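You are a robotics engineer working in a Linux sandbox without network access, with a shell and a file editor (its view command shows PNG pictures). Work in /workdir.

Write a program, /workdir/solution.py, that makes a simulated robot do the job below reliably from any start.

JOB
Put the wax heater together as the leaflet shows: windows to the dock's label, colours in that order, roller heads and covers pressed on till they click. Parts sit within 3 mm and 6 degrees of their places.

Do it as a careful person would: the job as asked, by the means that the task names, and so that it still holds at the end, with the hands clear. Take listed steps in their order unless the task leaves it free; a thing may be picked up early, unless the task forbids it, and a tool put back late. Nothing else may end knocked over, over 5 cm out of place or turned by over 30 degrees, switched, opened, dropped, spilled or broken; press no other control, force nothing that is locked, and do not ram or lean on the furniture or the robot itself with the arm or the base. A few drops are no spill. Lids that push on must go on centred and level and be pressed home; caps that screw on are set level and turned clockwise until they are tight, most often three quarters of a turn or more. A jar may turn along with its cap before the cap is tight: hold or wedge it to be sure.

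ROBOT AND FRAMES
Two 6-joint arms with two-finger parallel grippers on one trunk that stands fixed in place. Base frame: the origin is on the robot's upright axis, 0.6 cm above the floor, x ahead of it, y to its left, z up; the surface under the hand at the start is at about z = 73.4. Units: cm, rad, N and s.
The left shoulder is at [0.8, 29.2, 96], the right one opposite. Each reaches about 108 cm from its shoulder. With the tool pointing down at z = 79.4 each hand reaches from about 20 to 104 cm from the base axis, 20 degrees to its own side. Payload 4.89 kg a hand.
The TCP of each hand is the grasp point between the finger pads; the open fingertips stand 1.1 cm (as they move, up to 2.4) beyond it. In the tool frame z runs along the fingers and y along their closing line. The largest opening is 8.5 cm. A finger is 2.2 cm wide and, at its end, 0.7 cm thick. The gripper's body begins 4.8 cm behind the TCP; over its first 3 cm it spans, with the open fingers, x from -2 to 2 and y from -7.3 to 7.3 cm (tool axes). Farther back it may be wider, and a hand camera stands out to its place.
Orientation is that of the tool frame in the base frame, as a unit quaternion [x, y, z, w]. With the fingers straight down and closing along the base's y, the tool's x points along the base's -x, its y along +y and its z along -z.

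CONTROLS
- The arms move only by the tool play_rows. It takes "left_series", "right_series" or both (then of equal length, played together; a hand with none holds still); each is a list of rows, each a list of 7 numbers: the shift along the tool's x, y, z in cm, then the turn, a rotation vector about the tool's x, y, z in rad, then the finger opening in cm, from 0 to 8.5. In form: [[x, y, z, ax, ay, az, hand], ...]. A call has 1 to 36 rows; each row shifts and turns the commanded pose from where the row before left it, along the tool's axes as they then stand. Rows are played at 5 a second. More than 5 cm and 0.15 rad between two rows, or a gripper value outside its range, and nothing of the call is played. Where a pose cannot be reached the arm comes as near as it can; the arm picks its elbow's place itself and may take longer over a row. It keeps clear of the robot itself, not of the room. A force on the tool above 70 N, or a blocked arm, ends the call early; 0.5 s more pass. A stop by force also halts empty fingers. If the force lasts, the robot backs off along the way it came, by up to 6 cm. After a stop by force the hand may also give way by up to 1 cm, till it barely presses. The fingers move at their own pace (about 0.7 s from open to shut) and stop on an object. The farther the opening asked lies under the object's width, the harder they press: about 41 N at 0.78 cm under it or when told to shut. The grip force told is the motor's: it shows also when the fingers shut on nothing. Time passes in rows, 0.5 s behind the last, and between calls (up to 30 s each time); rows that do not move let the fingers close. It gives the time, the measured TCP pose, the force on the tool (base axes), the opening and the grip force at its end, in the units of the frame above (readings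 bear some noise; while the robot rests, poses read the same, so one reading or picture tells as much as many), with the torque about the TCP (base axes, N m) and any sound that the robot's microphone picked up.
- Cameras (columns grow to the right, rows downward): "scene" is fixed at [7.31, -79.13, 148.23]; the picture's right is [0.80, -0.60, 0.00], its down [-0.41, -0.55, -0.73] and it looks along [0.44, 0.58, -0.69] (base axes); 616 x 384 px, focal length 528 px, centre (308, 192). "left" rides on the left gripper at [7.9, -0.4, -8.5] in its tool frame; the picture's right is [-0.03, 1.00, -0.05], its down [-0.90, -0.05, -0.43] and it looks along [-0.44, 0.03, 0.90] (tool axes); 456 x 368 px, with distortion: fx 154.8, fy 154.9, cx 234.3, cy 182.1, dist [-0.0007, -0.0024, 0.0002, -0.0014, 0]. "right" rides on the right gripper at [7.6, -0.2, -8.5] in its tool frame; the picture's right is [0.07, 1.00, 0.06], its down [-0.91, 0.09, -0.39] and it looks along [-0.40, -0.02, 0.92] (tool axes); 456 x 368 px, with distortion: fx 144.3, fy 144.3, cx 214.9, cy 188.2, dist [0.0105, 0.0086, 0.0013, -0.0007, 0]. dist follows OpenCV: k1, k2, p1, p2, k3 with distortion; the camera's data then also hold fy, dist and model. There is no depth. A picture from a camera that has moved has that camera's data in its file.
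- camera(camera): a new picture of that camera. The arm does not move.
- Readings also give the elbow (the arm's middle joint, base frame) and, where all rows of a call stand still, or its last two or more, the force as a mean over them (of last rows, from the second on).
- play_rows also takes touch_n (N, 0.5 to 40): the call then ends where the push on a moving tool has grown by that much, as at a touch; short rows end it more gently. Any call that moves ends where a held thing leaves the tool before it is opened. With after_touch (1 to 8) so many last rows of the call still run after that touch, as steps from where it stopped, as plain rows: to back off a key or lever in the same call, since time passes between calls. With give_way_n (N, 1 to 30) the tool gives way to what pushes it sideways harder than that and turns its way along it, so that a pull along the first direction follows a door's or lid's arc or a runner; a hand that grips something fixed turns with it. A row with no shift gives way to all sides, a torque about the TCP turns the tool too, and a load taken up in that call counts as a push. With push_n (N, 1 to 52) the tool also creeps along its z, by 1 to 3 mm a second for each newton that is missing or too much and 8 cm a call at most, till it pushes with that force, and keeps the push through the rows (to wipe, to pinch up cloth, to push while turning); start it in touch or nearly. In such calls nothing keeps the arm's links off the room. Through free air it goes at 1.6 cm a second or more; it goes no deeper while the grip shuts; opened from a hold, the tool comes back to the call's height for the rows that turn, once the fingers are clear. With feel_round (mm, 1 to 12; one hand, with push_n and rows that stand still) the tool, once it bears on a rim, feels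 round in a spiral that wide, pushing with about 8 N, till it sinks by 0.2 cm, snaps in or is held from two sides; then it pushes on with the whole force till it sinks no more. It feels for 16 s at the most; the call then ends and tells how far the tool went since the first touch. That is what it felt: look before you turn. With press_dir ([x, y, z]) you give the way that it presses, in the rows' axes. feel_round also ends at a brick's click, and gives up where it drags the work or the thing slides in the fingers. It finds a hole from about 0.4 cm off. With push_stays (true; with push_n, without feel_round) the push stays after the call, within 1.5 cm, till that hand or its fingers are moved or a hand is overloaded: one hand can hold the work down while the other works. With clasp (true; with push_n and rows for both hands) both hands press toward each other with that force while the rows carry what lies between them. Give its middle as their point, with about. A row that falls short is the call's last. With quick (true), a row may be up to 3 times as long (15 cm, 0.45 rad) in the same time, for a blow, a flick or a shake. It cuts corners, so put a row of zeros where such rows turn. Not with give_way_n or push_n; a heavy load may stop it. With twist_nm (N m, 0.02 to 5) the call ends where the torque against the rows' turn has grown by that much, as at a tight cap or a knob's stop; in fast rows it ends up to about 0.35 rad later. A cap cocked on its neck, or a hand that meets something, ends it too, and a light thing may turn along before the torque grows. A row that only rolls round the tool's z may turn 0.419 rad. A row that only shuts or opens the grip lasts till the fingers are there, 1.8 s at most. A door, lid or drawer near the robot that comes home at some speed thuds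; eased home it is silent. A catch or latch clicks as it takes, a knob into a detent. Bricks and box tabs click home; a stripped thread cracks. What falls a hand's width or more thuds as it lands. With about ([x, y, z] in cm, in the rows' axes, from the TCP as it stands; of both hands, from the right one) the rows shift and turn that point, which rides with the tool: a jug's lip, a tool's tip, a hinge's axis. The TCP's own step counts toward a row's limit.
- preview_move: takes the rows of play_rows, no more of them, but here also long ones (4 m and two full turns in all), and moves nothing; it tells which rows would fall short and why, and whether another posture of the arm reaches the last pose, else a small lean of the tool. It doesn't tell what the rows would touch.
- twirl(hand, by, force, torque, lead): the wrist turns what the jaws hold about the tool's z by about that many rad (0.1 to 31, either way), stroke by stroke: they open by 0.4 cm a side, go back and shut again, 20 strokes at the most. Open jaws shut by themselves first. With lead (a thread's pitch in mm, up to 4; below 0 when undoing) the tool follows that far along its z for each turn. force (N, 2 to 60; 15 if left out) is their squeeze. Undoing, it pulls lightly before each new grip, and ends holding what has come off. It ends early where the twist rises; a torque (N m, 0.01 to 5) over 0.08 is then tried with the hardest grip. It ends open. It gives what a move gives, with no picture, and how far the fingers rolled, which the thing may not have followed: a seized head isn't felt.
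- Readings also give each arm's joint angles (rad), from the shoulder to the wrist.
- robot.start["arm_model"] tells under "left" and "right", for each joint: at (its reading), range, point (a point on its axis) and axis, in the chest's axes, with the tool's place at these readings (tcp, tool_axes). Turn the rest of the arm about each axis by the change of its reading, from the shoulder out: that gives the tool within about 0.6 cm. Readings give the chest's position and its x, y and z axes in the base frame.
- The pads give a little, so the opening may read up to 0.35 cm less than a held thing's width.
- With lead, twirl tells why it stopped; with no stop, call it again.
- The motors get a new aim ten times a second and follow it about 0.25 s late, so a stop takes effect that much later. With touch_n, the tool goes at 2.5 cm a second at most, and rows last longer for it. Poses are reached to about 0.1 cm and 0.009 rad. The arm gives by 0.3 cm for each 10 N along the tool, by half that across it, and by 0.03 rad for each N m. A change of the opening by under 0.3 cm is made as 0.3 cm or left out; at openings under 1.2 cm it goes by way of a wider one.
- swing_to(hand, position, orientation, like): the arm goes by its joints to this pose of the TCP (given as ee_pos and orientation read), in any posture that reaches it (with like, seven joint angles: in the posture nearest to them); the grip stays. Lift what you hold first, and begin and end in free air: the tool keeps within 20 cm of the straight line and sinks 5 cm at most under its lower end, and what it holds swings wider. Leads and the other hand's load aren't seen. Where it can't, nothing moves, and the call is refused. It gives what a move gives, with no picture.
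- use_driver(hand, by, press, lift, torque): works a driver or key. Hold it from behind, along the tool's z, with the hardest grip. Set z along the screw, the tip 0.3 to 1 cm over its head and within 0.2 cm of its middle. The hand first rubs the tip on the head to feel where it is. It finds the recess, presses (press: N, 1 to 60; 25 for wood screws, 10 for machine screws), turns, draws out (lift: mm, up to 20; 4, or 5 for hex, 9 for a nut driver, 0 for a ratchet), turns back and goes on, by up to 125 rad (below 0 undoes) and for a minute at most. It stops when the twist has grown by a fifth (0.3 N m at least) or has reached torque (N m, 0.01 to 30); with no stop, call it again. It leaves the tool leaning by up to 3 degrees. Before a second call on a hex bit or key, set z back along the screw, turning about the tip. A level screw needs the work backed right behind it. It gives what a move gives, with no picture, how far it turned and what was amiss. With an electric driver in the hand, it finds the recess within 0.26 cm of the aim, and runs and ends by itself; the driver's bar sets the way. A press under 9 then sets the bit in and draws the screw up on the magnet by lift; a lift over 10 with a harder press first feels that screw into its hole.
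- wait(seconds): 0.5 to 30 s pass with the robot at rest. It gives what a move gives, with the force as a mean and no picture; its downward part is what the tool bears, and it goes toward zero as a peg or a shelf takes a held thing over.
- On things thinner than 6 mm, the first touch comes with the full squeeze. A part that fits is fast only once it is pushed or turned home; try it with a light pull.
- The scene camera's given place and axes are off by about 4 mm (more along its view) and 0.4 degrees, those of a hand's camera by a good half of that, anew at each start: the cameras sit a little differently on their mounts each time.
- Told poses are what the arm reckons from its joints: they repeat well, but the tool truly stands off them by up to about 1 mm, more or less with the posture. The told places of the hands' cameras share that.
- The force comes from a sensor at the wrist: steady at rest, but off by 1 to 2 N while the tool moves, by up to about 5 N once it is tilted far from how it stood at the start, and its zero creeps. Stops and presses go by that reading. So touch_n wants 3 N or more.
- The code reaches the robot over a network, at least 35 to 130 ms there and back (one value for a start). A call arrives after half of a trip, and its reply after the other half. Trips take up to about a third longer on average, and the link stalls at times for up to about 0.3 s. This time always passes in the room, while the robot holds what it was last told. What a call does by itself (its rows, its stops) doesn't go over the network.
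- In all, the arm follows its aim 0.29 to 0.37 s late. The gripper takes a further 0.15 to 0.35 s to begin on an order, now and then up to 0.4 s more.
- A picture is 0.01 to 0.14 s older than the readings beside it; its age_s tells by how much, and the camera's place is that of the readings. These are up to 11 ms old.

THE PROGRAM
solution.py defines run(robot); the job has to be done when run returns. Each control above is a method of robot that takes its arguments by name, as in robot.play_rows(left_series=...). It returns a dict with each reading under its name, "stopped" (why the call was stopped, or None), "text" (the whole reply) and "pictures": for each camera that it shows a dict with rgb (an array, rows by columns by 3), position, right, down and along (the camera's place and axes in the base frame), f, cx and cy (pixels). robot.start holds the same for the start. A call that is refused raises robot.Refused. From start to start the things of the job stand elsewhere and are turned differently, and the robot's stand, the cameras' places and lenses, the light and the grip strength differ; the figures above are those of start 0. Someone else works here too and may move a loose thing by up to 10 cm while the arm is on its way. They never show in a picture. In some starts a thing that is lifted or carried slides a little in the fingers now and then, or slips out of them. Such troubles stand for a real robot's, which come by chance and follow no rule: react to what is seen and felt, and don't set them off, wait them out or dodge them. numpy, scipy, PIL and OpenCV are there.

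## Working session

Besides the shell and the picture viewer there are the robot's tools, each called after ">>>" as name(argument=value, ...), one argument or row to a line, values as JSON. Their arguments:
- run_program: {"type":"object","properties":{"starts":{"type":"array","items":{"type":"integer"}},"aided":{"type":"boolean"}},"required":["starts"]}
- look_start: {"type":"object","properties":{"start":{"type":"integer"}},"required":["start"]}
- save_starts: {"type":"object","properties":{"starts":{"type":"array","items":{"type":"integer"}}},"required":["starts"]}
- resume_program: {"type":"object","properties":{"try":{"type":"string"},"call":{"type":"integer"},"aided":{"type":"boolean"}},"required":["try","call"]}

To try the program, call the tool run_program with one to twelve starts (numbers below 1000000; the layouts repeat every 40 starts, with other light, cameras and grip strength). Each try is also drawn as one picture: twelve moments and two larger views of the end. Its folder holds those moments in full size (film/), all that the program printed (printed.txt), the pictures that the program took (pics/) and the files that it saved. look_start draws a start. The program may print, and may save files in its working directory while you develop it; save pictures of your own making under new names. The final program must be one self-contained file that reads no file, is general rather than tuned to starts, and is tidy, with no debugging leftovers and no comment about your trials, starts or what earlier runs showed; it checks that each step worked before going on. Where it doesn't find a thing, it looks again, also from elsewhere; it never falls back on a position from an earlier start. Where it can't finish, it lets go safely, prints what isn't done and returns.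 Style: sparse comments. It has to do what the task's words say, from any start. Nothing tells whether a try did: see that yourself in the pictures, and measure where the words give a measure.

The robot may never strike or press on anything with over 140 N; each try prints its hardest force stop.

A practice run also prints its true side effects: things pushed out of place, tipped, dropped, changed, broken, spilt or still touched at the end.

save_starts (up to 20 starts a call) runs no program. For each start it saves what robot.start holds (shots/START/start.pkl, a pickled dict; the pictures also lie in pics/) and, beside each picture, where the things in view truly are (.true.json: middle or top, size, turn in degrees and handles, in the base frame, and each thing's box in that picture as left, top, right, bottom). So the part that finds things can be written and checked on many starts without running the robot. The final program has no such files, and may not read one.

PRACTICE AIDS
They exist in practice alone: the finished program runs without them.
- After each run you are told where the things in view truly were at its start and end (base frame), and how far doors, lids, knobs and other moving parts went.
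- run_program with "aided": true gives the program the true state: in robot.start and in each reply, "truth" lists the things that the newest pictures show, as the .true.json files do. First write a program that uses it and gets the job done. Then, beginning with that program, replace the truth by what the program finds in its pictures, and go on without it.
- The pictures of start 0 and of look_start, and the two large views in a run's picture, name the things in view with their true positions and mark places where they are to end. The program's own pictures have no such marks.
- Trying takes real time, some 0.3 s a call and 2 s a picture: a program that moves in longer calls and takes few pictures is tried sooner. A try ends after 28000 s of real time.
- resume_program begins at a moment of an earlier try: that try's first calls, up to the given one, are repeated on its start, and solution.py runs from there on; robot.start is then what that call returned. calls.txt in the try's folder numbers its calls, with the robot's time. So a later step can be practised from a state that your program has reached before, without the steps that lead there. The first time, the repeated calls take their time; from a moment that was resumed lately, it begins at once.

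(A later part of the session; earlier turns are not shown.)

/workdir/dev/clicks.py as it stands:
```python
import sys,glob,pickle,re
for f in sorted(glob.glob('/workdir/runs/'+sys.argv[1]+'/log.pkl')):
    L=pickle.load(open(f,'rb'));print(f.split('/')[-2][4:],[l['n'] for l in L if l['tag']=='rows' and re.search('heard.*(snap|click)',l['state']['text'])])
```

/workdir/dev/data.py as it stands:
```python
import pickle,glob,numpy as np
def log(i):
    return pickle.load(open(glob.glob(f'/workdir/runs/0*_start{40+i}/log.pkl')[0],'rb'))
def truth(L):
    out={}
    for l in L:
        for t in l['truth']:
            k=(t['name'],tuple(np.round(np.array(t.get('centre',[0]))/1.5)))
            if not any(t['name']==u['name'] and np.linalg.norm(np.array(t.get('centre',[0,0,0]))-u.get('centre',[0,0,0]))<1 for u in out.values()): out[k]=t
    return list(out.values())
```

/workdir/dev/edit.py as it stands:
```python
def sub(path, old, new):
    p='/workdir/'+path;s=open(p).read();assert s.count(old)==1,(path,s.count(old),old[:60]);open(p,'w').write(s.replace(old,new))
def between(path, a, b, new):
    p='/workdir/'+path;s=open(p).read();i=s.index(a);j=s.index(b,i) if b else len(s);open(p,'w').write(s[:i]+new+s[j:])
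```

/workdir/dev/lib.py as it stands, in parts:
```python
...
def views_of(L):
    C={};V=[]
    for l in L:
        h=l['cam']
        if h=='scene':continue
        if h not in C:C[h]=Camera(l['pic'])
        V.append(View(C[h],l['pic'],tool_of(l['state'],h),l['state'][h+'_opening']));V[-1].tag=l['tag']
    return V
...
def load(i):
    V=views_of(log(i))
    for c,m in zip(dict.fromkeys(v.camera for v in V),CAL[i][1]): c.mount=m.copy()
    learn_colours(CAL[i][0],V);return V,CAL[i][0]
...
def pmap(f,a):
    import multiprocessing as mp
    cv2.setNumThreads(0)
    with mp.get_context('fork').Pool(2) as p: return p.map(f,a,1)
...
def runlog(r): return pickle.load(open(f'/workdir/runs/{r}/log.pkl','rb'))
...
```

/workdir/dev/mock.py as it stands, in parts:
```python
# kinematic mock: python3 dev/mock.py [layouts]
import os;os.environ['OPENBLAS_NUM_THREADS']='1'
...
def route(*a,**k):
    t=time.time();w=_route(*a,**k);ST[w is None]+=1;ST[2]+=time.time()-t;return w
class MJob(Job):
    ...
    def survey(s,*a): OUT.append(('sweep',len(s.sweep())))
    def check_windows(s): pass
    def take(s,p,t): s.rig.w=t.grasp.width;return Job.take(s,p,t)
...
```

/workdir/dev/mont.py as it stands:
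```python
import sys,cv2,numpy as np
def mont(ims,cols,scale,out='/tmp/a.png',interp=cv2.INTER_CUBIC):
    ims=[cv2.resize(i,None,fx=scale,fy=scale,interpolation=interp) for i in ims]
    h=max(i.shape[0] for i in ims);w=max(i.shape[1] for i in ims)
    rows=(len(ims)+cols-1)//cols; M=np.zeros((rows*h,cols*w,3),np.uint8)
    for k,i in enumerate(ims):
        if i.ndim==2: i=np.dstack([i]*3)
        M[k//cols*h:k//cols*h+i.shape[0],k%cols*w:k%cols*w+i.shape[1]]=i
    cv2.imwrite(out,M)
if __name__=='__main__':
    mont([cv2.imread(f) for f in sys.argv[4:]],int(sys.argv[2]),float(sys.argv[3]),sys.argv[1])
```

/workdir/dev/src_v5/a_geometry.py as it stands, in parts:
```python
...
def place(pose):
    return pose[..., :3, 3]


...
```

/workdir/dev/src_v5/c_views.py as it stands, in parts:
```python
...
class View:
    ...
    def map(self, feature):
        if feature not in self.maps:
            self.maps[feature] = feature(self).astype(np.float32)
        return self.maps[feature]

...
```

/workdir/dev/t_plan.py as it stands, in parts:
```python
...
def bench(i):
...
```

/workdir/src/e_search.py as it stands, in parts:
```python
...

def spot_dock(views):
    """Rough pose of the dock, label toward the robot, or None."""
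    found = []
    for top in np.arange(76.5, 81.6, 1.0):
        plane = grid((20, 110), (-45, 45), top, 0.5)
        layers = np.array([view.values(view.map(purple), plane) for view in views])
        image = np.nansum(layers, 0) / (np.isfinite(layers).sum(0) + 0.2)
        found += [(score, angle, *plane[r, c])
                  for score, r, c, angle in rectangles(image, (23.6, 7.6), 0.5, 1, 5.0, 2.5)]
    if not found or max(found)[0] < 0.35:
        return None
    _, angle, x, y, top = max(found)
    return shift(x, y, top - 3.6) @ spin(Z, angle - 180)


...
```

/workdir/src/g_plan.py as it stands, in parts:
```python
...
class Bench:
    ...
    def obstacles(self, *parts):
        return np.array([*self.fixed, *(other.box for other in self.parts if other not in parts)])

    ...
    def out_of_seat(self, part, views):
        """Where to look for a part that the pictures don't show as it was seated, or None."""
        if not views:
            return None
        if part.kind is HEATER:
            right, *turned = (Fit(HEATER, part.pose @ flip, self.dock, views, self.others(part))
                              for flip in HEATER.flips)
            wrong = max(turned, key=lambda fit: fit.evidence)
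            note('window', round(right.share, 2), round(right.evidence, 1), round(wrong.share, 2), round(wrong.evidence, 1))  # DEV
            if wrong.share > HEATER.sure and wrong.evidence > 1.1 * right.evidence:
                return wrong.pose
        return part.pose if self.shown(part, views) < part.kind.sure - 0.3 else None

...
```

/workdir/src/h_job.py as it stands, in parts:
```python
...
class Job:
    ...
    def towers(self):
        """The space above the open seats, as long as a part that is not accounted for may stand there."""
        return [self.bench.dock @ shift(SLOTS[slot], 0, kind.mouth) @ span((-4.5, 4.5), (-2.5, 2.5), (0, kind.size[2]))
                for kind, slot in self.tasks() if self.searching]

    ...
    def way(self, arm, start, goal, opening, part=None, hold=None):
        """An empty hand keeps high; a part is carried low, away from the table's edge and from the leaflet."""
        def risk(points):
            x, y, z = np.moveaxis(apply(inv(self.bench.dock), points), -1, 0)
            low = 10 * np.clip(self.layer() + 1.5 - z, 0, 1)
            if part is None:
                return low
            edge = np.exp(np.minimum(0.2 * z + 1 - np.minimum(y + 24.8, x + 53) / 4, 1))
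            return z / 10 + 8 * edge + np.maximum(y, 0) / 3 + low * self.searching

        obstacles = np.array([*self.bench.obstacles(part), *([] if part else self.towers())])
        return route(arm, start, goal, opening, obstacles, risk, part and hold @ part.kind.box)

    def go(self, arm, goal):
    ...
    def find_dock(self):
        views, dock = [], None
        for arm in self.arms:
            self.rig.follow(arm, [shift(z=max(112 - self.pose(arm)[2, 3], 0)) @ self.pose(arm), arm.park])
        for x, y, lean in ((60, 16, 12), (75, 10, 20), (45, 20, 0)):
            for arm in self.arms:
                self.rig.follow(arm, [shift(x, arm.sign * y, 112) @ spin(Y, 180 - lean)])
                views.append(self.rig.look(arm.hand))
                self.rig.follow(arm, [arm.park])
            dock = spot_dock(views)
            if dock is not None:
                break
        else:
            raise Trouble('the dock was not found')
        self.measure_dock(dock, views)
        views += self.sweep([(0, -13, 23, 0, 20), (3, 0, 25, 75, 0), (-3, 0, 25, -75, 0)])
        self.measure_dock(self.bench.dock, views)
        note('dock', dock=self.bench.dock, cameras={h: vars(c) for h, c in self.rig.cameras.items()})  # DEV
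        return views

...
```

```bash
cd /workdir; sed -i 's/wrong.evidence > 1.1 \* right.evidence/wrong.evidence > 1.15 * right.evidence/' src/g_plan.py; python3 - <<'E'
exec(open('/workdir/dev/edit.py').read())
sub('dev/mock.py',"def check_windows(s): pass","def check_windows(s): s.searching=True;s.survey();s.searching=False")
E
cp /tmp/mock.txt /tmp/mock0.txt; timeout 575 python3 dev/mock.py > /tmp/mock.txt; grep -c "left 0" /tmp/mock.txt; grep -E "TROUBLE|STOP|sweep" /tmp/mock.txt | cut -c1-200; for f in /tmp/mock0.txt /tmp/mock.txt; do grep -o MOVE $f | wc -l; grep -o -- "--" $f | wc -l; grep -o "sweep [0-9]*" $f | wc -l; done
```

```text
39
1: left 0 rows 2130 risk 2.5x404 legs 3.5 routes 139/0 7s cpu 28s MOVE roller head early sweep 11 MOVE roller head 0.25 MOVE roller head 0.25 X 14 23 14
35: left 9 rows 494 risk 3.0x72 legs 3.0 routes 44/69 4s cpu 10s MOVE cover early TROUBLE no free way to park an arm TROUBLE no free way to park an arm X 
97
0
0
95
0
1
```

```bash
cd /workdir; python3 - <<'E'
exec(open('/workdir/dev/edit.py').read())
sub('src/h_job.py','''        obstacles = np.array([*self.bench.obstacles(part), *([] if part else self.towers())])
        return route(arm, start, goal, opening, obstacles, risk, part and hold @ part.kind.box)
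''','''        obstacles, towers = self.bench.obstacles(part), [] if part else self.towers()
        wary = towers and route(arm, start, goal, opening, np.vstack([obstacles, towers]), risk)
        return wary or route(arm, start, goal, opening, obstacles, risk, part and hold @ part.kind.box)
''')
E
python3 dev/mock.py 35 18 | cut -c1-200; python3 dev/build.py final; python3 dev/lint.py; python3 dev/build.py
```

```text
35: left 0 rows 2299 risk 2.4x425 legs 3.6 routes 148/1 7s cpu 29s MOVE cover early MOVE yellow cartridge 0.25 MOVE roller head 0.25 MOVE roller head 0.25 X 14 14 18
18: left 0 rows 2261 risk 2.3x382 legs 3.2 routes 149/0 7s cpu 41s MOVE cover early MOVE green cartridge 0.25 MOVE roller head 0.25 MOVE roller head 0.25 X 14 14 14
1937 lines
attrs never read set()
undefined run {'trouble'}
undefined play {'refusal'}
undefined work {'trouble'}
False False
2028 lines
```

>>> run_program(
  starts=[104,105,106,107,108,109,111,112,124,143],
  aided=true,
)

```text
start 104: the program ran to its end; ended at 55 s after 24 calls; force stops 0; side effects: none; picture: runs/028_start104/film.png
truly, at the start (base frame, cm): cartridge heater middle [25.2, 24.4, 81.0], turned -74.0 degrees; yellow wax cartridge middle [34.7, -26.4, 80.1], turned 131.0 degrees; cartridge heater middle [30.4, 47.0, 77.3], turned 92.0 degrees; pink wax cartridge middle [43.2, -31.5, 75.7], turned -6.0 degrees; cartridge heater middle [46.2, 39.7, 79.8], turned 86.0 degrees; green wax cartridge middle [51.4, -16.9, 81.3], turned -64.0 degrees; roller head middle [54.5, 34.4, 76.9], turned -31.0 degrees; dust cover middle [24.8, -26.1, 76.2], turned 170.0 degrees; roller head middle [32.6, 31.4, 76.9], turned -106.0 degrees; dust cover middle [53.5, -4.0, 77.4], turned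 100.0 degrees; roller head middle [55.9, 23.3, 76.9], turned 53.0 degrees; dust cover middle [53.8, 9.1, 77.4], turned -174.0 degrees; wax heater leaflet middle [73.4, -0.4, 87.8], turned -93.0 degrees; towel middle [72.6, 41.9, 77.0], its own corners [[82.8, 44.9, 76.7], [78.5, 35.1, 74.8], [78.9, 36.2, 75.4], [67.1, 54.6, 75.6]], 23% lying open; heater dock middle [45.5, 6.6, 77.5], turned -92.0 degrees; black job board middle [41.0, 6.8, 76.2], turned -92.0 degrees
truly, at the end (base frame, cm): cartridge heater middle [25.2, 24.4, 81.0], turned -74.0 degrees; yellow wax cartridge middle [34.7, -26.4, 80.1], turned 131.0 degrees; cartridge heater middle [30.4, 47.0, 77.3], turned 92.0 degrees; pink wax cartridge middle [43.2, -31.5, 75.7], turned -6.0 degrees; cartridge heater middle [46.2, 39.7, 79.8], turned 86.0 degrees; green wax cartridge middle [51.4, -16.9, 81.3], turned -64.0 degrees; roller head middle [54.5, 34.4, 76.9], turned -31.0 degrees; dust cover middle [24.8, -26.1, 76.2], turned 170.0 degrees; roller head middle [32.6, 31.4, 76.9], turned -106.0 degrees; dust cover middle [53.5, -4.0, 77.4], turned 100.0 degrees; roller head middle [55.9, 23.3, 76.9], turned 53.0 degrees; dust cover middle [53.8, 9.1, 77.4], turned -174.0 degrees; pump head middle [54.0, -71.5, 81.3], turned -92.0 degrees; torn diaphragm middle [65.3, -62.0, 75.5], turned -92.0 degrees
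Stopped: the dock was not found
Not done: heater 2, heater 1, heater 3, pink cartridge 2, yellow cartridge 1, green cartridge 3, roller head 2, roller head 1, roller head 3, cover 2, cover 1, cover 3
clock 54.6 real 39 cpu 2

start 105: the program ran to its end; ended at 1164 s after 486 calls; force stops 0; side effects: none; picture: runs/028_start105/film.png
truly, at the start (base frame, cm): cartridge heater middle [73.3, 18.5, 79.8], turned 83.0 degrees; yellow wax cartridge middle [85.7, -36.4, 74.5], turned -130.0 degrees; cartridge heater middle [47.8, 24.4, 78.6], turned 20.0 degrees; pink wax cartridge middle [80.6, -14.9, 80.2], turned -138.0 degrees; cartridge heater middle [58.3, 25.4, 79.8], turned -99.0 degrees; green wax cartridge middle [85.5, -19.4, 80.2], turned 122.0 degrees; roller head middle [66.8, -15.7, 75.7], turned 125.0 degrees; dust cover middle [53.0, -8.4, 76.2], turned -118.0 degrees; roller head middle [40.2, 18.8, 74.5], turned -149.0 degrees; dust cover middle [45.2, 10.8, 76.2], turned 16.0 degrees; roller head middle [74.7, 11.4, 75.7], turned -1.0 degrees; dust cover middle [81.5, 0.4, 76.2], turned -43.0 degrees; towel middle [74.4, 44.8, 75.8], its own corners [[81.3, 52.9, 75.6], [83.1, 42.3, 73.6], [82.8, 43.5, 74.2], [62.8, 52.4, 74.5]], 23% lying open; wax heater leaflet middle [95.7, 16.7, 86.6], turned -62.0 degrees; black job board middle [67.2, -1.9, 75.0], turned -59.0 degrees; heater dock middle [71.0, 0.5, 76.3], turned -59.0 degrees
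truly, at the end (base frame, cm): cartridge heater middle [75.0, -6.0, 81.0], turned -58.0 degrees; yellow wax cartridge middle [67.1, 7.1, 83.8], turned 122.0 degrees; cartridge heater middle [71.1, 0.4, 81.0], turned -59.0 degrees; pink wax cartridge middle [71.1, 0.4, 83.8], turned -59.0 degrees; cartridge heater middle [67.1, 7.0, 81.0], turned -58.0 degrees; green wax cartridge middle [75.0, -6.1, 83.8], turned 122.0 degrees; roller head middle [71.1, 0.4, 90.0], turned 121.0 degrees; dust cover middle [67.1, 7.0, 89.2], turned 121.0 degrees; roller head middle [67.1, 7.1, 90.0], turned -59.0 degrees; dust cover middle [71.1, 0.4, 89.2], turned 121.0 degrees; roller head middle [75.0, -6.1, 90.0], turned 122.0 degrees; dust cover middle [75.0, -6.0, 89.2], turned 121.0 degrees
clock 1163.5 real 1305 cpu 74 427 TROUBLE stopped in row 13 (right hand): the he

start 106: the program ran to its end; ended at 982 s after 406 calls; force stops 0; side effects: none; picture: runs/028_start106/film.png
truly, at the start (base frame, cm): cartridge heater middle [58.9, 37.7, 76.4], turned 151.0 degrees; yellow wax cartridge middle [52.3, -24.9, 81.5], turned 81.0 degrees; cartridge heater middle [73.3, 23.3, 81.2], turned 104.0 degrees; pink wax cartridge middle [56.9, -23.8, 81.5], turned 73.0 degrees; cartridge heater middle [61.9, 32.1, 80.0], turned 75.0 degrees; green wax cartridge middle [68.8, -32.8, 81.5], turned 18.0 degrees; roller head middle [56.4, 14.0, 77.1], turned 146.0 degrees; dust cover middle [38.2, -27.6, 77.6], turned 46.0 degrees; roller head middle [47.8, 4.6, 77.1], turned -169.0 degrees; dust cover middle [61.3, -34.4, 77.2], turned -124.0 degrees; roller head middle [58.1, 20.1, 77.1], turned -33.0 degrees; dust cover middle [46.1, -3.0, 77.6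], turned -123.0 degrees; heater dock middle [63.1, -1.8, 77.7], turned -99.0 degrees; black job board middle [58.7, -1.1, 76.4], turned -99.0 degrees; towel middle [94.5, 29.7, 77.2], its own corners [[105.0, 31.4, 77.0], [99.5, 22.2, 75.0], [100.1, 23.2, 75.6], [90.7, 43.0, 75.8]], 23% lying open; wax heater leaflet middle [88.1, -10.6, 88.0], turned -98.0 degrees
truly, at the end (base frame, cm): cartridge heater middle [62.0, -9.3, 82.4], turned -99.0 degrees; dust cover middle [62.0, -9.3, 90.5], turned 80.0 degrees; pump head middle [61.6, -80.3, 81.5], turned -99.0 degrees
clock 981.8 real 1107 cpu 59

start 107: the program ran to its end; ended at 1076 s after 454 calls; force stops 0; side effects: none; picture: runs/028_start107/film.png
truly, at the start (base frame, cm): cartridge heater middle [70.1, 16.6, 79.7], turned 123.0 degrees; yellow wax cartridge middle [51.8, -35.1, 74.3], turned -175.0 degrees; cartridge heater middle [62.9, 40.3, 76.0], turned -141.0 degrees; pink wax cartridge middle [63.2, -23.6, 80.0], turned -66.0 degrees; cartridge heater middle [67.1, 26.9, 79.7], turned -173.0 degrees; green wax cartridge middle [57.1, -21.9, 80.0], turned 80.0 degrees; roller head middle [57.6, 20.8, 75.5], turned -173.0 degrees; dust cover middle [36.3, -28.1, 74.9], turned 171.0 degrees; roller head middle [66.1, -11.1, 75.5], turned -10.0 degrees; dust cover middle [46.2, 7.1, 76.1], turned -85.0 degrees; roller head middle [46.2, 15.7, 75.5], turned -10.0 degrees; dust cover middle [48.6, 22.3, 76.1], turned -73.0 degrees; heater dock middle [59.6, 2.6, 76.2], turned -101.0 degrees; black job board middle [55.2, 3.4, 74.9], turned -101.0 degrees; wax heater leaflet middle [87.0, -9.4, 86.5], turned -116.0 degrees; towel middle [91.7, 33.3, 75.7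], its own corners [[102.2, 34.7, 75.4], [96.6, 25.7, 73.5], [97.1, 26.7, 74.1], [88.2, 46.6, 74.3]], 23% lying open
truly, at the end (base frame, cm): cartridge heater middle [61.0, 10.1, 80.9], turned -100.0 degrees; yellow wax cartridge middle [60.9, 10.1, 83.6], turned -100.0 degrees; cartridge heater middle [58.2, -4.8, 80.9], turned -100.0 degrees; pink wax cartridge middle [59.6, 2.7, 83.6], turned -100.0 degrees; cartridge heater middle [59.6, 2.7, 80.9], turned -100.0 degrees; green wax cartridge middle [58.1, -4.8, 83.6], turned 80.0 degrees; roller head middle [58.1, -4.8, 89.9], turned 80.0 degrees; dust cover middle [58.2, -4.8, 89.0], turned 79.0 degrees; roller head middle [60.9, 10.1, 89.9], turned 80.0 degrees; dust cover middle [61.0, 10.1, 89.0], turned 80.0 degrees; roller head middle [59.5, 2.7, 89.9], turned 79.0 degrees; dust cover middle [59.6, 2.7, 89.0], turned 80.0 degrees; pump head middle [56.2, -75.9, 80.0], turned -101.0 degrees
clock 1075.5 real 1265 cpu 70 204 TROUBLE the yellow cartridge has been moved

start 108: the program ran to its end; ended at 1203 s after 491 calls; force stops 0; side effects: none; picture: runs/028_start108/film.png
truly, at the start (base frame, cm): cartridge heater middle [46.4, 20.7, 81.2], turned 64.0 degrees; yellow wax cartridge middle [60.7, -36.7, 80.3], turned -38.0 degrees; cartridge heater middle [53.8, 13.1, 81.2], turned -67.0 degrees; pink wax cartridge middle [51.6, -16.9, 81.5], turned 112.0 degrees; cartridge heater middle [53.8, 20.8, 81.2], turned 107.0 degrees; green wax cartridge middle [61.9, -28.0, 81.5], turned -87.0 degrees; roller head middle [41.7, -22.0, 77.0], turned -62.0 degrees; dust cover middle [69.6, -27.5, 77.6], turned 77.0 degrees; roller head middle [65.1, 12.4, 77.0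], turned 19.0 degrees; dust cover middle [40.2, -2.2, 77.6], turned 41.0 degrees; roller head middle [65.2, 23.8, 77.0], turned -154.0 degrees; dust cover middle [70.1, -16.7, 77.6], turned 67.0 degrees; towel middle [81.5, 34.2, 77.1], its own corners [[91.3, 38.2, 76.9], [88.1, 28.0, 75.0], [88.4, 29.2, 75.5], [74.7, 46.2, 75.8]], 23% lying open; heater dock middle [58.2, -3.7, 77.7], turned -86.0 degrees; black job board middle [53.7, -4.0, 76.4], turned -86.0 degrees; wax heater leaflet middle [87.9, -10.7, 87.9], turned -89.0 degrees
truly, at the end (base frame, cm): cartridge heater middle [58.7, -11.2, 82.4], turned -86.0 degrees; yellow wax cartridge middle [57.6, 4.0, 85.1], turned -86.0 degrees; cartridge heater middle [58.3, -3.6, 82.4], turned -86.0 degrees; pink wax cartridge middle [58.3, -3.6, 85.1], turned 94.0 degrees; cartridge heater middle [57.6, 4.0, 82.4], turned -86.0 degrees; green wax cartridge middle [58.6, -11.2, 85.1], turned -86.0 degrees; roller head middle [57.6, 4.0, 91.3], turned 94.0 degrees; dust cover middle [58.7, -11.2, 90.5], turned 94.0 degrees; roller head middle [58.6, -11.2, 91.3], turned 95.0 degrees; dust cover middle [58.3, -3.6, 90.5], turned 94.0 degrees; roller head middle [58.2, -3.6, 91.4], turned 94.0 degrees; dust cover middle [57.6, 4.0, 90.5], turned 94.0 degrees
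clock 1203.4 real 1397 cpu 78 443 TROUBLE the cover is not held with its open en

start 109: the program ran to its end; ended at 1068 s after 437 calls; force stops 0; side effects: none; picture: runs/028_start109/film.png
truly, at the start (base frame, cm): cartridge heater middle [71.6, 21.1, 79.7], turned 147.0 degrees; yellow wax cartridge middle [53.0, -31.3, 78.8], turned 16.0 degrees; cartridge heater middle [72.1, 2.0, 79.7], turned 80.0 degrees; pink wax cartridge middle [53.5, -23.3, 80.0], turned 57.0 degrees; cartridge heater middle [63.4, 26.8, 79.7], turned 91.0 degrees; green wax cartridge middle [63.0, -26.4, 80.0], turned -135.0 degrees; roller head middle [44.8, 21.0, 75.5], turned -24.0 degrees; dust cover middle [45.0, -0.3, 76.1], turned 79.0 degrees; roller head middle [48.8, 9.6, 75.5], turned 85.0 degrees; dust cover middle [57.7, -15.6, 76.1], turned 137.0 degrees; roller head middle [73.7, 14.4, 75.5], turned -110.0 degrees; dust cover middle [45.1, -11.0, 76.1], turned -109.0 degrees; wax heater leaflet middle [89.1, -8.8, 86.4], turned -107.0 degrees; heater dock middle [61.4, 0.9, 76.2], turned -103.0 degrees; black job board middle [57.0, 1.9, 74.9], turned -103.0 degrees
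truly, at the end (base frame, cm): cartridge heater middle [63.2, 8.4, 80.9], turned -103.0 degrees; yellow wax cartridge middle [63.2, 8.4, 83.6], turned 77.0 degrees; cartridge heater middle [61.4, 1.0, 80.9], turned -103.0 degrees; pink wax cartridge middle [61.4, 0.9, 83.6], turned 77.0 degrees; cartridge heater middle [59.6, -6.5, 80.9], turned -103.0 degrees; green wax cartridge middle [59.6, -6.5, 83.6], turned -104.0 degrees; roller head middle [61.5, 0.9, 89.8], turned 77.0 degrees; dust cover middle [61.4, 1.0, 89.0], turned 77.0 degrees; roller head middle [63.2, 8.4, 89.8], turned 77.0 degrees; dust cover middle [59.6, -6.5, 89.0], turned 77.0 degrees; roller head middle [59.6, -6.5, 89.8], turned 77.0 degrees; dust cover middle [63.2, 8.4, 89.0], turned 77.0 degrees; pump head middle [54.3, -77.4, 80.0], turned -103.0 degrees
clock 1067.5 real 1246 cpu 63

start 111: the program ran to its end; ended at 1212 s after 515 calls; force stops 0; side effects: none; picture: runs/028_start111/film.png
truly, at the start (base frame, cm): cartridge heater middle [37.4, 31.9, 80.6], turned -56.0 degrees; yellow wax cartridge middle [54.8, -30.1, 79.8], turned -32.0 degrees; cartridge heater middle [41.1, 25.5, 80.6], turned -66.0 degrees; pink wax cartridge middle [58.4, -20.0, 81.0], turned 96.0 degrees; cartridge heater middle [52.1, 32.5, 80.6], turned 160.0 degrees; green wax cartridge middle [36.2, -29.6, 79.8], turned -35.0 degrees; roller head middle [60.5, 9.2, 76.5], turned -53.0 degrees; dust cover middle [44.1, -29.2, 76.6], turned 179.0 degrees; roller head middle [35.9, 1.5, 76.5], turned 179.0 degrees; dust cover middle [64.4, -20.2, 77.0], turned -105.0 degrees; roller head middle [60.3, 16.4, 76.5], turned -179.0 degrees; dust cover middle [37.4,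 -13.0, 77.0], turned 48.0 degrees; towel middle [75.7, 42.8, 76.6], its own corners [[85.3, 47.2, 76.4], [82.5, 36.9, 74.4], [82.7, 38.1, 75.0], [68.4, 54.6, 75.3]], 23% lying open; wax heater leaflet middle [83.3, -3.9, 87.4], turned -86.0 degrees; heater dock middle [53.8, 4.2, 77.1], turned -84.0 degrees; black job board middle [49.3, 3.7, 75.8], turned -84.0 degrees
truly, at the end (base frame, cm): cartridge heater middle [52.9, 11.8, 81.8], turned -84.0 degrees; yellow wax cartridge middle [52.8, 11.8, 84.6], turned 96.0 degrees; cartridge heater middle [53.7, 4.2, 81.8], turned -84.0 degrees; pink wax cartridge middle [53.7, 4.2, 84.6], turned -84.0 degrees; cartridge heater middle [54.6, -3.4, 81.8], turned -84.0 degrees; green wax cartridge middle [54.6, -3.3, 84.6], turned -84.0 degrees; roller head middle [54.6, -3.3, 90.8], turned 97.0 degrees; dust cover middle [52.9, 11.8, 90.0], turned 96.0 degrees; roller head middle [52.8, 11.8, 90.8], turned -83.0 degrees; dust cover middle [54.6, -3.4, 90.0], turned 96.0 degrees; roller head middle [53.6, 4.2, 90.8], turned 96.0 degrees; dust cover middle [53.7, 4.2, 90.0], turned 96.0 degrees
clock 1211.7 real 1356 cpu 91 171 TROUBLE stopped in row 6 (left hand): the held 231 TROUBLE the pink cartridge has been moved

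start 112: the program ran to its end; ended at 1478 s after 627 calls; force stops 0; side effects: none; picture: runs/028_start112/film.png
truly, at the start (base frame, cm): cartridge heater middle [57.9, 25.2, 80.7], turned -8.0 degrees; yellow wax cartridge middle [87.2, -20.2, 81.0], turned 99.0 degrees; cartridge heater middle [87.8, 23.8, 80.7], turned 33.0 degrees; pink wax cartridge middle [73.8, -26.7, 81.0], turned 155.0 degrees; cartridge heater middle [83.1, 30.8, 80.7], turned -143.0 degrees; green wax cartridge middle [74.6, -36.0, 75.3], turned 24.0 degrees; roller head middle [74.2, -6.9, 76.5], turned -164.0 degrees; dust cover middle [93.2, -3.7, 77.1], turned -40.0 degrees; roller head middle [66.1, 3.4, 76.5], turned 140.0 degrees; dust cover middle [72.9, -15.5, 77.1], turned -153.0 degrees; roller head middle [75.2, 20.0, 76.5], turned -2.0 degrees; dust cover middle [85.9, -12.3, 77.1], turned -172.0 degrees; heater dock middle [81.6, 3.7, 77.2], turned -81.0 degrees; black job board middle [77.1, 3.0, 75.9], turned -82.0 degrees
truly, at the end (base frame, cm): cartridge heater middle [81.6, 3.6, 81.9], turned -82.0 degrees; yellow wax cartridge middle [80.4, 11.2, 84.6], turned 99.0 degrees; cartridge heater middle [82.6, -3.8, 81.9], turned -82.0 degrees; pink wax cartridge middle [81.6, 3.6, 84.6], turned 98.0 degrees; cartridge heater middle [80.4, 11.3, 81.9], turned -82.0 degrees; green wax cartridge middle [82.6, -3.7, 84.6], turned 98.0 degrees; roller head middle [81.6, 3.6, 90.9], turned 99.0 degrees; dust cover middle [80.4, 11.3, 90.0], turned 99.0 degrees; roller head middle [80.4, 11.2, 90.9], turned 99.0 degrees; dust cover middle [81.6, 3.6, 90.0], turned 99.0 degrees; roller head middle [82.5, -3.8, 90.9], turned 98.0 degrees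; dust cover middle [82.6, -3.8, 90.0], turned 98.0 degrees
clock 1477.9 real 1592 cpu 101 452 TROUBLE the cover is not held with its open en 506 TROUBLE the cover has been moved 549 TROUBLE stopped in row 12 (right hand): the he

start 124: the program ran to its end; ended at 1681 s after 687 calls; force stops 0; side effects: none; picture: runs/028_start124/film.png
truly, at the start (base frame, cm): cartridge heater middle [34.0, 34.8, 76.2], turned -120.0 degrees; yellow wax cartridge middle [41.3, -35.5, 80.1], turned -2.0 degrees; cartridge heater middle [29.7, 24.5, 81.0], turned 83.0 degrees; pink wax cartridge middle [50.2, -25.6, 81.3], turned 91.0 degrees; cartridge heater middle [47.4, 32.5, 79.8], turned 42.0 degrees; green wax cartridge middle [51.5, -40.9, 75.6], turned -13.0 degrees; roller head middle [36.7, 22.4, 76.8], turned -165.0 degrees; dust cover middle [47.7, -18.0, 77.4], turned 107.0 degrees; roller head middle [44.5, 20.7, 76.8], turned 171.0 degrees; dust cover middle [28.7, 13.2, 77.4], turned 49.0 degrees; roller head middle [57.2, 6.1, 76.8], turned 51.0 degrees; dust cover middle [34.3, -12.4, 77.4], turned -30.0 degrees; wax heater leaflet middle [75.2, -9.0, 87.8], turned -93.0 degrees; heater dock middle [47.8, -1.1, 77.5], turned -89.0 degrees; black job board middle [43.3, -1.2, 76.2], turned -89.0 degrees; towel middle [73.1, 35.4, 77.0], its own corners [[83.2, 38.8, 76.7], [79.4, 28.8, 74.8], [79.7, 30.0, 75.4], [67.0, 47.7, 75.6]], 23% lying open
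truly, at the end (base frame, cm): cartridge heater middle [47.9, -8.7, 82.2], turned -89.0 degrees; yellow wax cartridge middle [47.6, 6.5, 84.9], turned -89.0 degrees; cartridge heater middle [47.8, -1.2, 82.2], turned -89.0 degrees; pink wax cartridge middle [47.8, -1.2, 84.9], turned 91.0 degrees; cartridge heater middle [47.6, 6.5, 82.2], turned -89.0 degrees; green wax cartridge middle [48.0, -8.7, 84.9], turned -89.0 degrees; roller head middle [47.8, -1.2, 91.2], turned 90.0 degrees; dust cover middle [47.6, 6.5, 90.3], turned 91.0 degrees; roller head middle [48.0, -8.7, 91.2], turned 90.0 degrees; dust cover middle [47.9, -8.7, 90.3], turned -89.0 degrees; roller head middle [47.6, 6.6, 91.2], turned 91.0 degrees; dust cover middle [47.8, -1.2, 90.3], turned 91.0 degrees; pump head middle [60.0, -78.7, 81.3], turned -89.0 degrees
clock 1680.6 real 1734 cpu 129 246 TROUBLE stopped in row 18 (right hand): the he 330 TROUBLE stopped in row 9 (right hand): the hel 370 TROUBLE stopped in row 34 (left hand): the hel

start 143: the program ran to its end; ended at 1019 s after 418 calls; force stops 0; side effects: none; picture: runs/028_start143/film.png
truly, at the start (base frame, cm): cartridge heater middle [57.1, 10.0, 81.0], turned 46.0 degrees; yellow wax cartridge middle [53.2, -46.0, 75.7], turned 5.0 degrees; cartridge heater middle [38.4, -3.2, 81.0], turned -105.0 degrees; pink wax cartridge middle [53.9, -33.5, 81.3], turned 90.0 degrees; cartridge heater middle [53.7, 30.7, 77.3], turned -91.0 degrees; green wax cartridge middle [36.4, -45.7, 75.7], turned -6.0 degrees; roller head middle [33.1, -4.7, 76.9], turned -89.0 degrees; dust cover middle [41.7, -21.2, 77.4], turned -108.0 degrees; roller head middle [46.3, -28.0, 76.9], turned -17.0 degrees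; dust cover middle [34.8, -13.1, 77.4], turned 167.0 degrees; roller head middle [41.4, 23.9, 75.7], turned -128.0 degrees; dust cover middle [61.5, -37.4, 77.4], turned -143.0 degrees; wax heater leaflet middle [81.0, -16.3, 87.8], turned -93.0 degrees; heater dock middle [52.1, -9.0, 77.5], turned -90.0 degrees; black job board middle [47.6, -9.0, 76.2], turned -90.0 degrees; towel middle [78.3, 26.9, 77.0], its own corners [[88.5, 30.1, 76.8], [84.4, 20.2, 74.8], [84.8, 21.3, 75.4], [72.5, 39.4, 75.6]], 23% lying open
truly, at the end (base frame, cm): cartridge heater middle [52.2, -1.3, 82.2], turned -90.0 degrees; yellow wax cartridge middle [52.3, -1.4, 84.9], turned -91.0 degrees; cartridge heater middle [52.2, -8.9, 82.2], turned -90.0 degrees; pink wax cartridge middle [52.2, -8.9, 84.9], turned 90.0 degrees; cartridge heater middle [52.0, -16.6, 82.2], turned -91.0 degrees; green wax cartridge middle [52.0, -16.6, 84.9], turned -91.0 degrees; roller head middle [52.2, -1.4, 91.2], turned 90.0 degrees; dust cover middle [52.2, -8.9, 90.3], turned -90.0 degrees; roller head middle [52.2, -8.9, 91.2], turned 89.0 degrees; dust cover middle [52.2, -1.3, 90.3], turned 90.0 degrees; roller head middle [52.0, -16.6, 91.2], turned 89.0 degrees; dust cover middle [52.0, -16.6, 90.3], turned 90.0 degrees
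clock 1018.7 real 1198 cpu 71
```

```bash
cd /workdir; cat > /tmp/t11.py <<'E'
exec(open('/workdir/dev/lib.py').read())
L=[l for l in runlog('028_start104') if l['tag']=='pic'];V=views_of(L)[2:]
cv2.imwrite('/tmp/m.png',np.vstack([np.hstack([v.raw[...,::-1] for v in V[:2]+V[4:5]]),np.hstack([np.dstack([v.map(purple)*200+55*v.clear]*3).astype('u1') for v in V[:2]+V[4:5]])]))
E
python3 /tmp/t11.py; python3 dev/clicks.py '028*' | tail -12 | cut -c1-150; ls shots | wc -l
```

```text
start104 []
start105 [241, 287, 333, 357, 380, 479]
start106 [236, 264, 291, 315, 340, 399]
start107 [302, 331, 374, 398, 421, 447]
start108 [232, 279, 326, 351, 382, 484]
start109 [234, 265, 314, 360, 387, 430]
start111 [357, 386, 432, 459, 484, 508]
start112 [285, 313, 361, 385, 489, 620]
start124 [423, 450, 495, 542, 565, 680]
start143 [264, 295, 339, 364, 387, 410]
40
```

View /tmp/m.png

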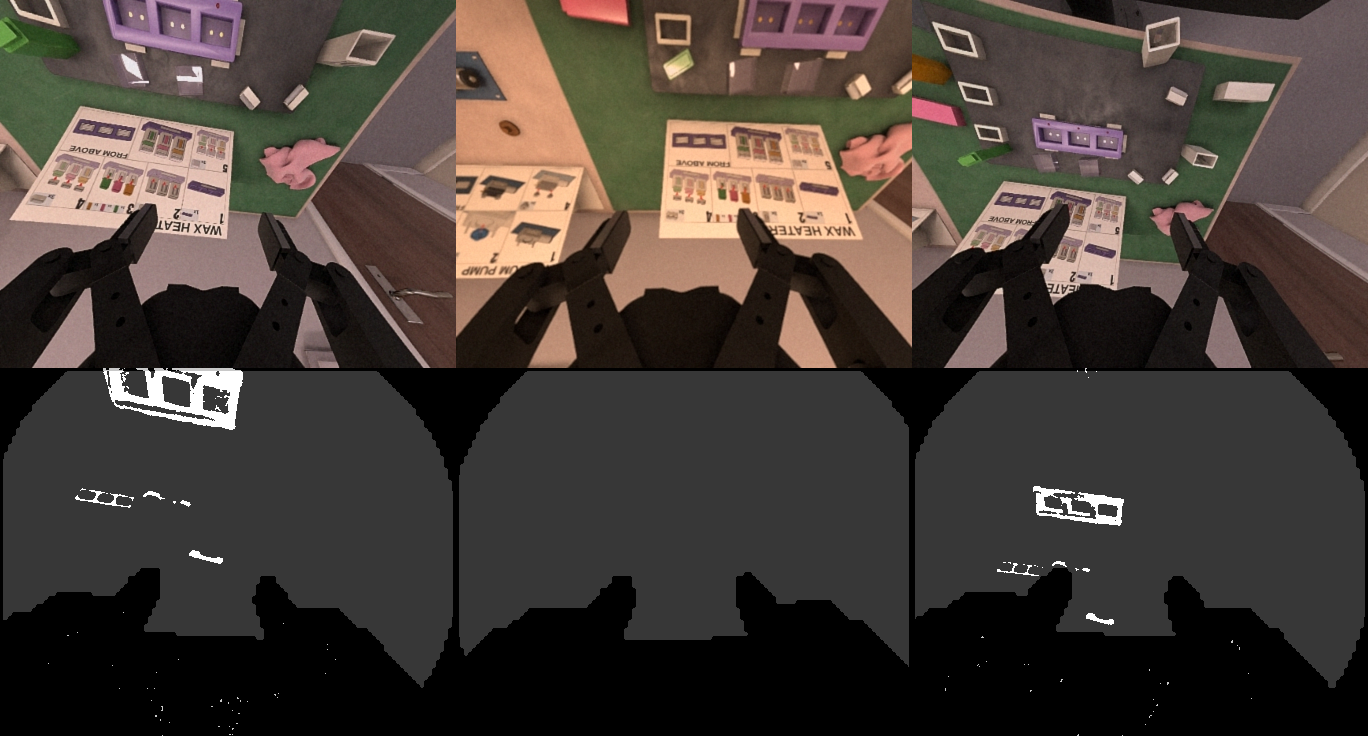

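```bash
cd /workdir; cat > dev/t_purple.py <<'E'
import os;os.environ['OPENBLAS_NUM_THREADS']='1'
exec(open('/workdir/dev/lib.py').read())
if not os.path.exists('/workdir/data/first.pkl'):
    D={}
    for r in sorted(glob.glob('/workdir/runs/01[6-9]*/log.pkl')+glob.glob('/workdir/runs/02*/log.pkl')):
        L=pickle.load(open(r,'rb'));P=[l for l in L if l['tag']=='pic'][2:];T=[t for l in P[:8] for t in l['truth'] if t['name']=='heater dock']
        P=list(itertools.takewhile(lambda l:abs(l['state'][l['cam']+'_ee_pos'][2]-112)<.4,P))[:6]
        if T and len(P)>1: D[int(r.split('start')[1][:-8])]=P,T[0]
    pickle.dump(D,open('/workdir/data/first.pkl','wb'))
D=pickle.load(open('/workdir/data/first.pkl','rb'));_r=rectangles;S=[]
def rectangles(*a): o=_r(*a);S.extend(x[0] for x in o);return o
def one(s):
    P,t=D[s];V=views_of(P)
    for n in range(2,len(V)+1,2):
        S.clear();d=spot_dock(V[:n])
        if d is not None: break
    return round(float(max(S,default=0)),2),s,n,None if d is None else round(float(norm(place(d)+1.8*Z-t['centre'])),1),round(t['centre'][0])
R=sorted(pmap(one,list(D)));print(len(R),R[:8],R[len(R)//2],sorted(R,key=lambda r:r[3] or 0)[-4:])
E
python3 dev/t_purple.py; python3 - <<'E'
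exec(open('/workdir/dev/edit.py').read())
between('src/b_shapes.py','    grey = (np.ptp(logs','    return (blue > 0.25)','''    clear, light = view.clear > 0, logs.mean(2)
    cast = np.median(chroma[clear & (light >= np.percentile(light[clear], 95))], 0)
    grey = clear & (np.ptp(chroma - cast, axis=2) < 0.25)
    red, _, blue = np.moveaxis(chroma - np.median(chroma[grey], 0), 2, 0)
''')
E
python3 dev/t_purple.py
```

```text
75 [(0.27, 104, 6, None, 46), (0.41, 124, 2, 1.9, 48), (0.47, 108, 2, 0.3, 58), (0.5, 143, 2, 0.2, 52), (0.53, 8, 2, 0.5, 52), (0.55, 20, 2, 2.7, 47), (0.57, 4, 2, 0.8, 48), (0.57, 34, 2, 0.5, 63)] (0.69, 24, 2, 0.6, 46) [(0.78, 36, 2, 1.5, 72), (0.41, 124, 2, 1.9, 48), (0.73, 85, 2, 2.1, 80), (0.55, 20, 2, 2.7, 47)]
75 [(0.41, 124, 2, 1.9, 48), (0.47, 108, 2, 0.3, 58), (0.5, 143, 2, 0.2, 52), (0.53, 39, 2, 0.2, 50), (0.55, 20, 2, 2.6, 47), (0.55, 28, 2, 0.6, 58), (0.55, 31, 2, 0.4, 54), (0.55, 34, 2, 0.5, 63)] (0.67, 105, 2, 0.4, 71) [(0.77, 36, 2, 1.5, 72), (0.41, 124, 2, 1.9, 48), (0.74, 85, 2, 2.1, 80), (0.55, 20, 2, 2.6, 47)]
```

>>> save_starts(
  starts=[1000,1001,1002,1003,1004,1005,1006,1007,1008,1009,1010,1011,1012,1013,1014,1015,1016,1017,1018,1019],
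)

```text
shots/1000: start.pkl, pics/000_scene.true.json, pics/000_right.true.json, pics/000_left.true.json
shots/1001: start.pkl, pics/000_scene.true.json, pics/000_right.true.json, pics/000_left.true.json
shots/1002: start.pkl, pics/000_scene.true.json, pics/000_right.true.json, pics/000_left.true.json
shots/1003: start.pkl, pics/000_scene.true.json, pics/000_right.true.json, pics/000_left.true.json
shots/1004: start.pkl, pics/000_scene.true.json, pics/000_right.true.json, pics/000_left.true.json
shots/1005: start.pkl, pics/000_scene.true.json, pics/000_right.true.json, pics/000_left.true.json
shots/1006: start.pkl, pics/000_scene.true.json, pics/000_right.true.json, pics/000_left.true.json
shots/1007: start.pkl, pics/000_scene.true.json, pics/000_right.true.json, pics/000_left.true.json
shots/1008: start.pkl, pics/000_scene.true.json, pics/000_right.true.json, pics/000_left.true.json
shots/1009: start.pkl, pics/000_scene.true.json, pics/000_right.true.json, pics/000_left.true.json
shots/1010: start.pkl, pics/000_scene.true.json, pics/000_right.true.json, pics/000_left.true.json
shots/1011: start.pkl, pics/000_scene.true.json, pics/000_right.true.json, pics/000_left.true.json
shots/1012: start.pkl, pics/000_scene.true.json, pics/000_right.true.json, pics/000_left.true.json
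shots/1013: start.pkl, pics/000_scene.true.json, pics/000_right.true.json, pics/000_left.true.json
shots/1014: start.pkl, pics/000_scene.true.json, pics/000_right.true.json, pics/000_left.true.json
shots/1015: start.pkl, pics/000_scene.true.json, pics/000_right.true.json, pics/000_left.true.json
shots/1016: start.pkl, pics/000_scene.true.json, pics/000_right.true.json, pics/000_left.true.json
shots/1017: start.pkl, pics/000_scene.true.json, pics/000_right.true.json, pics/000_left.true.json
shots/1018: start.pkl, pics/000_scene.true.json, pics/000_right.true.json, pics/000_left.true.json
shots/1019: start.pkl, pics/000_scene.true.json, pics/000_right.true.json, pics/000_left.true.json
```

>>> save_starts(
  starts=[1020,1021,1022,1023,1024,1025,1026,1027,1028,1029,1030,1031,1032,1033,1034,1035,1036,1037,1038,1039],
)

```text
shots/1020: start.pkl, pics/000_scene.true.json, pics/000_right.true.json, pics/000_left.true.json
shots/1021: start.pkl, pics/000_scene.true.json, pics/000_right.true.json, pics/000_left.true.json
shots/1022: start.pkl, pics/000_scene.true.json, pics/000_right.true.json, pics/000_left.true.json
shots/1023: start.pkl, pics/000_scene.true.json, pics/000_right.true.json, pics/000_left.true.json
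shots/1024: start.pkl, pics/000_scene.true.json, pics/000_right.true.json, pics/000_left.true.json
shots/1025: start.pkl, pics/000_scene.true.json, pics/000_right.true.json, pics/000_left.true.json
shots/1026: start.pkl, pics/000_scene.true.json, pics/000_right.true.json, pics/000_left.true.json
shots/1027: start.pkl, pics/000_scene.true.json, pics/000_right.true.json, pics/000_left.true.json
shots/1028: start.pkl, pics/000_scene.true.json, pics/000_right.true.json, pics/000_left.true.json
shots/1029: start.pkl, pics/000_scene.true.json, pics/000_right.true.json, pics/000_left.true.json
shots/1030: start.pkl, pics/000_scene.true.json, pics/000_right.true.json, pics/000_left.true.json
shots/1031: start.pkl, pics/000_scene.true.json, pics/000_right.true.json, pics/000_left.true.json
shots/1032: start.pkl, pics/000_scene.true.json, pics/000_right.true.json, pics/000_left.true.json
shots/1033: start.pkl, pics/000_scene.true.json, pics/000_right.true.json, pics/000_left.true.json
shots/1034: start.pkl, pics/000_scene.true.json, pics/000_right.true.json, pics/000_left.true.json
shots/1035: start.pkl, pics/000_scene.true.json, pics/000_right.true.json, pics/000_left.true.json
shots/1036: start.pkl, pics/000_scene.true.json, pics/000_right.true.json, pics/000_left.true.json
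shots/1037: start.pkl, pics/000_scene.true.json, pics/000_right.true.json, pics/000_left.true.json
shots/1038: start.pkl, pics/000_scene.true.json, pics/000_right.true.json, pics/000_left.true.json
shots/1039: start.pkl, pics/000_scene.true.json, pics/000_right.true.json, pics/000_left.true.json
```

>>> save_starts(
  starts=[1040,1041,1042,1043,1044,1045,1046,1047,1048,1049,1050,1051,1052,1053,1054,1055,1056,1057,1058,1059],
)

```text
shots/1040: start.pkl, pics/000_scene.true.json, pics/000_right.true.json, pics/000_left.true.json
shots/1041: start.pkl, pics/000_scene.true.json, pics/000_right.true.json, pics/000_left.true.json
shots/1042: start.pkl, pics/000_scene.true.json, pics/000_right.true.json, pics/000_left.true.json
shots/1043: start.pkl, pics/000_scene.true.json, pics/000_right.true.json, pics/000_left.true.json
shots/1044: start.pkl, pics/000_scene.true.json, pics/000_right.true.json, pics/000_left.true.json
shots/1045: start.pkl, pics/000_scene.true.json, pics/000_right.true.json, pics/000_left.true.json
shots/1046: start.pkl, pics/000_scene.true.json, pics/000_right.true.json, pics/000_left.true.json
shots/1047: start.pkl, pics/000_scene.true.json, pics/000_right.true.json, pics/000_left.true.json
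shots/1048: start.pkl, pics/000_scene.true.json, pics/000_right.true.json, pics/000_left.true.json
shots/1049: start.pkl, pics/000_scene.true.json, pics/000_right.true.json, pics/000_left.true.json
shots/1050: start.pkl, pics/000_scene.true.json, pics/000_right.true.json, pics/000_left.true.json
shots/1051: start.pkl, pics/000_scene.true.json, pics/000_right.true.json, pics/000_left.true.json
shots/1052: start.pkl, pics/000_scene.true.json, pics/000_right.true.json, pics/000_left.true.json
shots/1053: start.pkl, pics/000_scene.true.json, pics/000_right.true.json, pics/000_left.true.json
shots/1054: start.pkl, pics/000_scene.true.json, pics/000_right.true.json, pics/000_left.true.json
shots/1055: start.pkl, pics/000_scene.true.json, pics/000_right.true.json, pics/000_left.true.json
shots/1056: start.pkl, pics/000_scene.true.json, pics/000_right.true.json, pics/000_left.true.json
shots/1057: start.pkl, pics/000_scene.true.json, pics/000_right.true.json, pics/000_left.true.json
shots/1058: start.pkl, pics/000_scene.true.json, pics/000_right.true.json, pics/000_left.true.json
shots/1059: start.pkl, pics/000_scene.true.json, pics/000_right.true.json, pics/000_left.true.json
```

```bash
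cd /workdir; python3 - <<'E'
exec(open('/workdir/dev/edit.py').read())
S='src/e_search.py';J='src/h_job.py'
sub(S,'def spot_dock(views):','def spot_dock(views, least):')
sub(S,'max(found)[0] < 0.35','max(found)[0] < least')
sub(J,'for x, y, lean in ((60, 16, 12), (75, 10, 20), (45, 20, 0)):','for x, y, lean, least in ((60, 16, 12, 0.6), (45, 20, 0, 0.45), (75, 10, 20, 0.2)):')
sub(J,'spot_dock(views)','spot_dock(views, least)')
sub('dev/t_purple.py','spot_dock(V[:n])','spot_dock(V[:n],.35)')
E
for r in 108 112; do grep -E "^[0-9]+ (TROUBLE|inspect cover|MOVE cover|released cover)" runs/028_start$r/notes.txt | cut -c1-120 | tail -12; echo; done
```

```text
338 inspect cover 4 0.49 2.06 | true-est [-0.08 -0.    0.02] yaw 0.4 tilt 90/90
355 released cover | true-est [ 0.04 -0.05 -0.03] yaw -0.1 tilt 0/0
363 inspect cover 4 0.51 0.79 | true-est [-0.06  0.04  0.02] yaw 0.5 tilt 90/90
371 inspect cover 8 0.54 0.36 | true-est [-0.07  0.02  0.02] yaw 0.4 tilt 90/90
386 released cover | true-est [-0.03  0.02 -0.03] yaw -0.1 tilt 0/0
394 inspect cover 4 0.51 0.04 | true-est [-0.05  0.02  0.02] yaw -0.2 tilt 90/90
402 inspect cover 8 0.49 0.06 | true-est [-0.05  0.02  0.02] yaw -0.3 tilt 90/90
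443 TROUBLE the cover is not held with its open end down
457 released cover | true-est [0.06 0.04 0.02] yaw -0.1 tilt 90/90
465 inspect cover 4 0.49 2.38 | true-est [-0.06  0.05  0.02] yaw 0.3 tilt 90/90
488 released cover | true-est [ 0.06  0.05 -0.03] yaw -0.1 tilt 0/0

493 released cover | true-est [-0.19 -0.06 -0.07] yaw 0.5 tilt 0/0
504 inspect cover 4 0.55 2.5 | true-est [-0.02  0.03 -0.02] yaw -0.3 tilt 90/90
504 MOVE cover 0.25
506 TROUBLE the cover has been moved
544 inspect cover 4 0.59 2.89 | true-est [-0.07  0.03 -0.02] yaw 0.8 tilt 90/90
544 MOVE cover 0.25
549 TROUBLE stopped in row 12 (right hand): the held thing left the tool; the commanded pose is now the measured one
587 inspect cover 4 0.56 2.72 | true-est [-0.04 -0.03 -0.02] yaw 0.1 tilt 90/90
587 MOVE cover 0.25
596 released cover | true-est [-0.09 -0.08 -0.02] yaw -0.5 tilt 90/90
604 inspect cover 4 0.59 2.24 | true-est [-0.06 -0.01 -0.02] yaw -0.3 tilt 90/90
624 released cover | true-est [ 0.01 -0.02 -0.07] yaw -0.5 tilt 0/0
```

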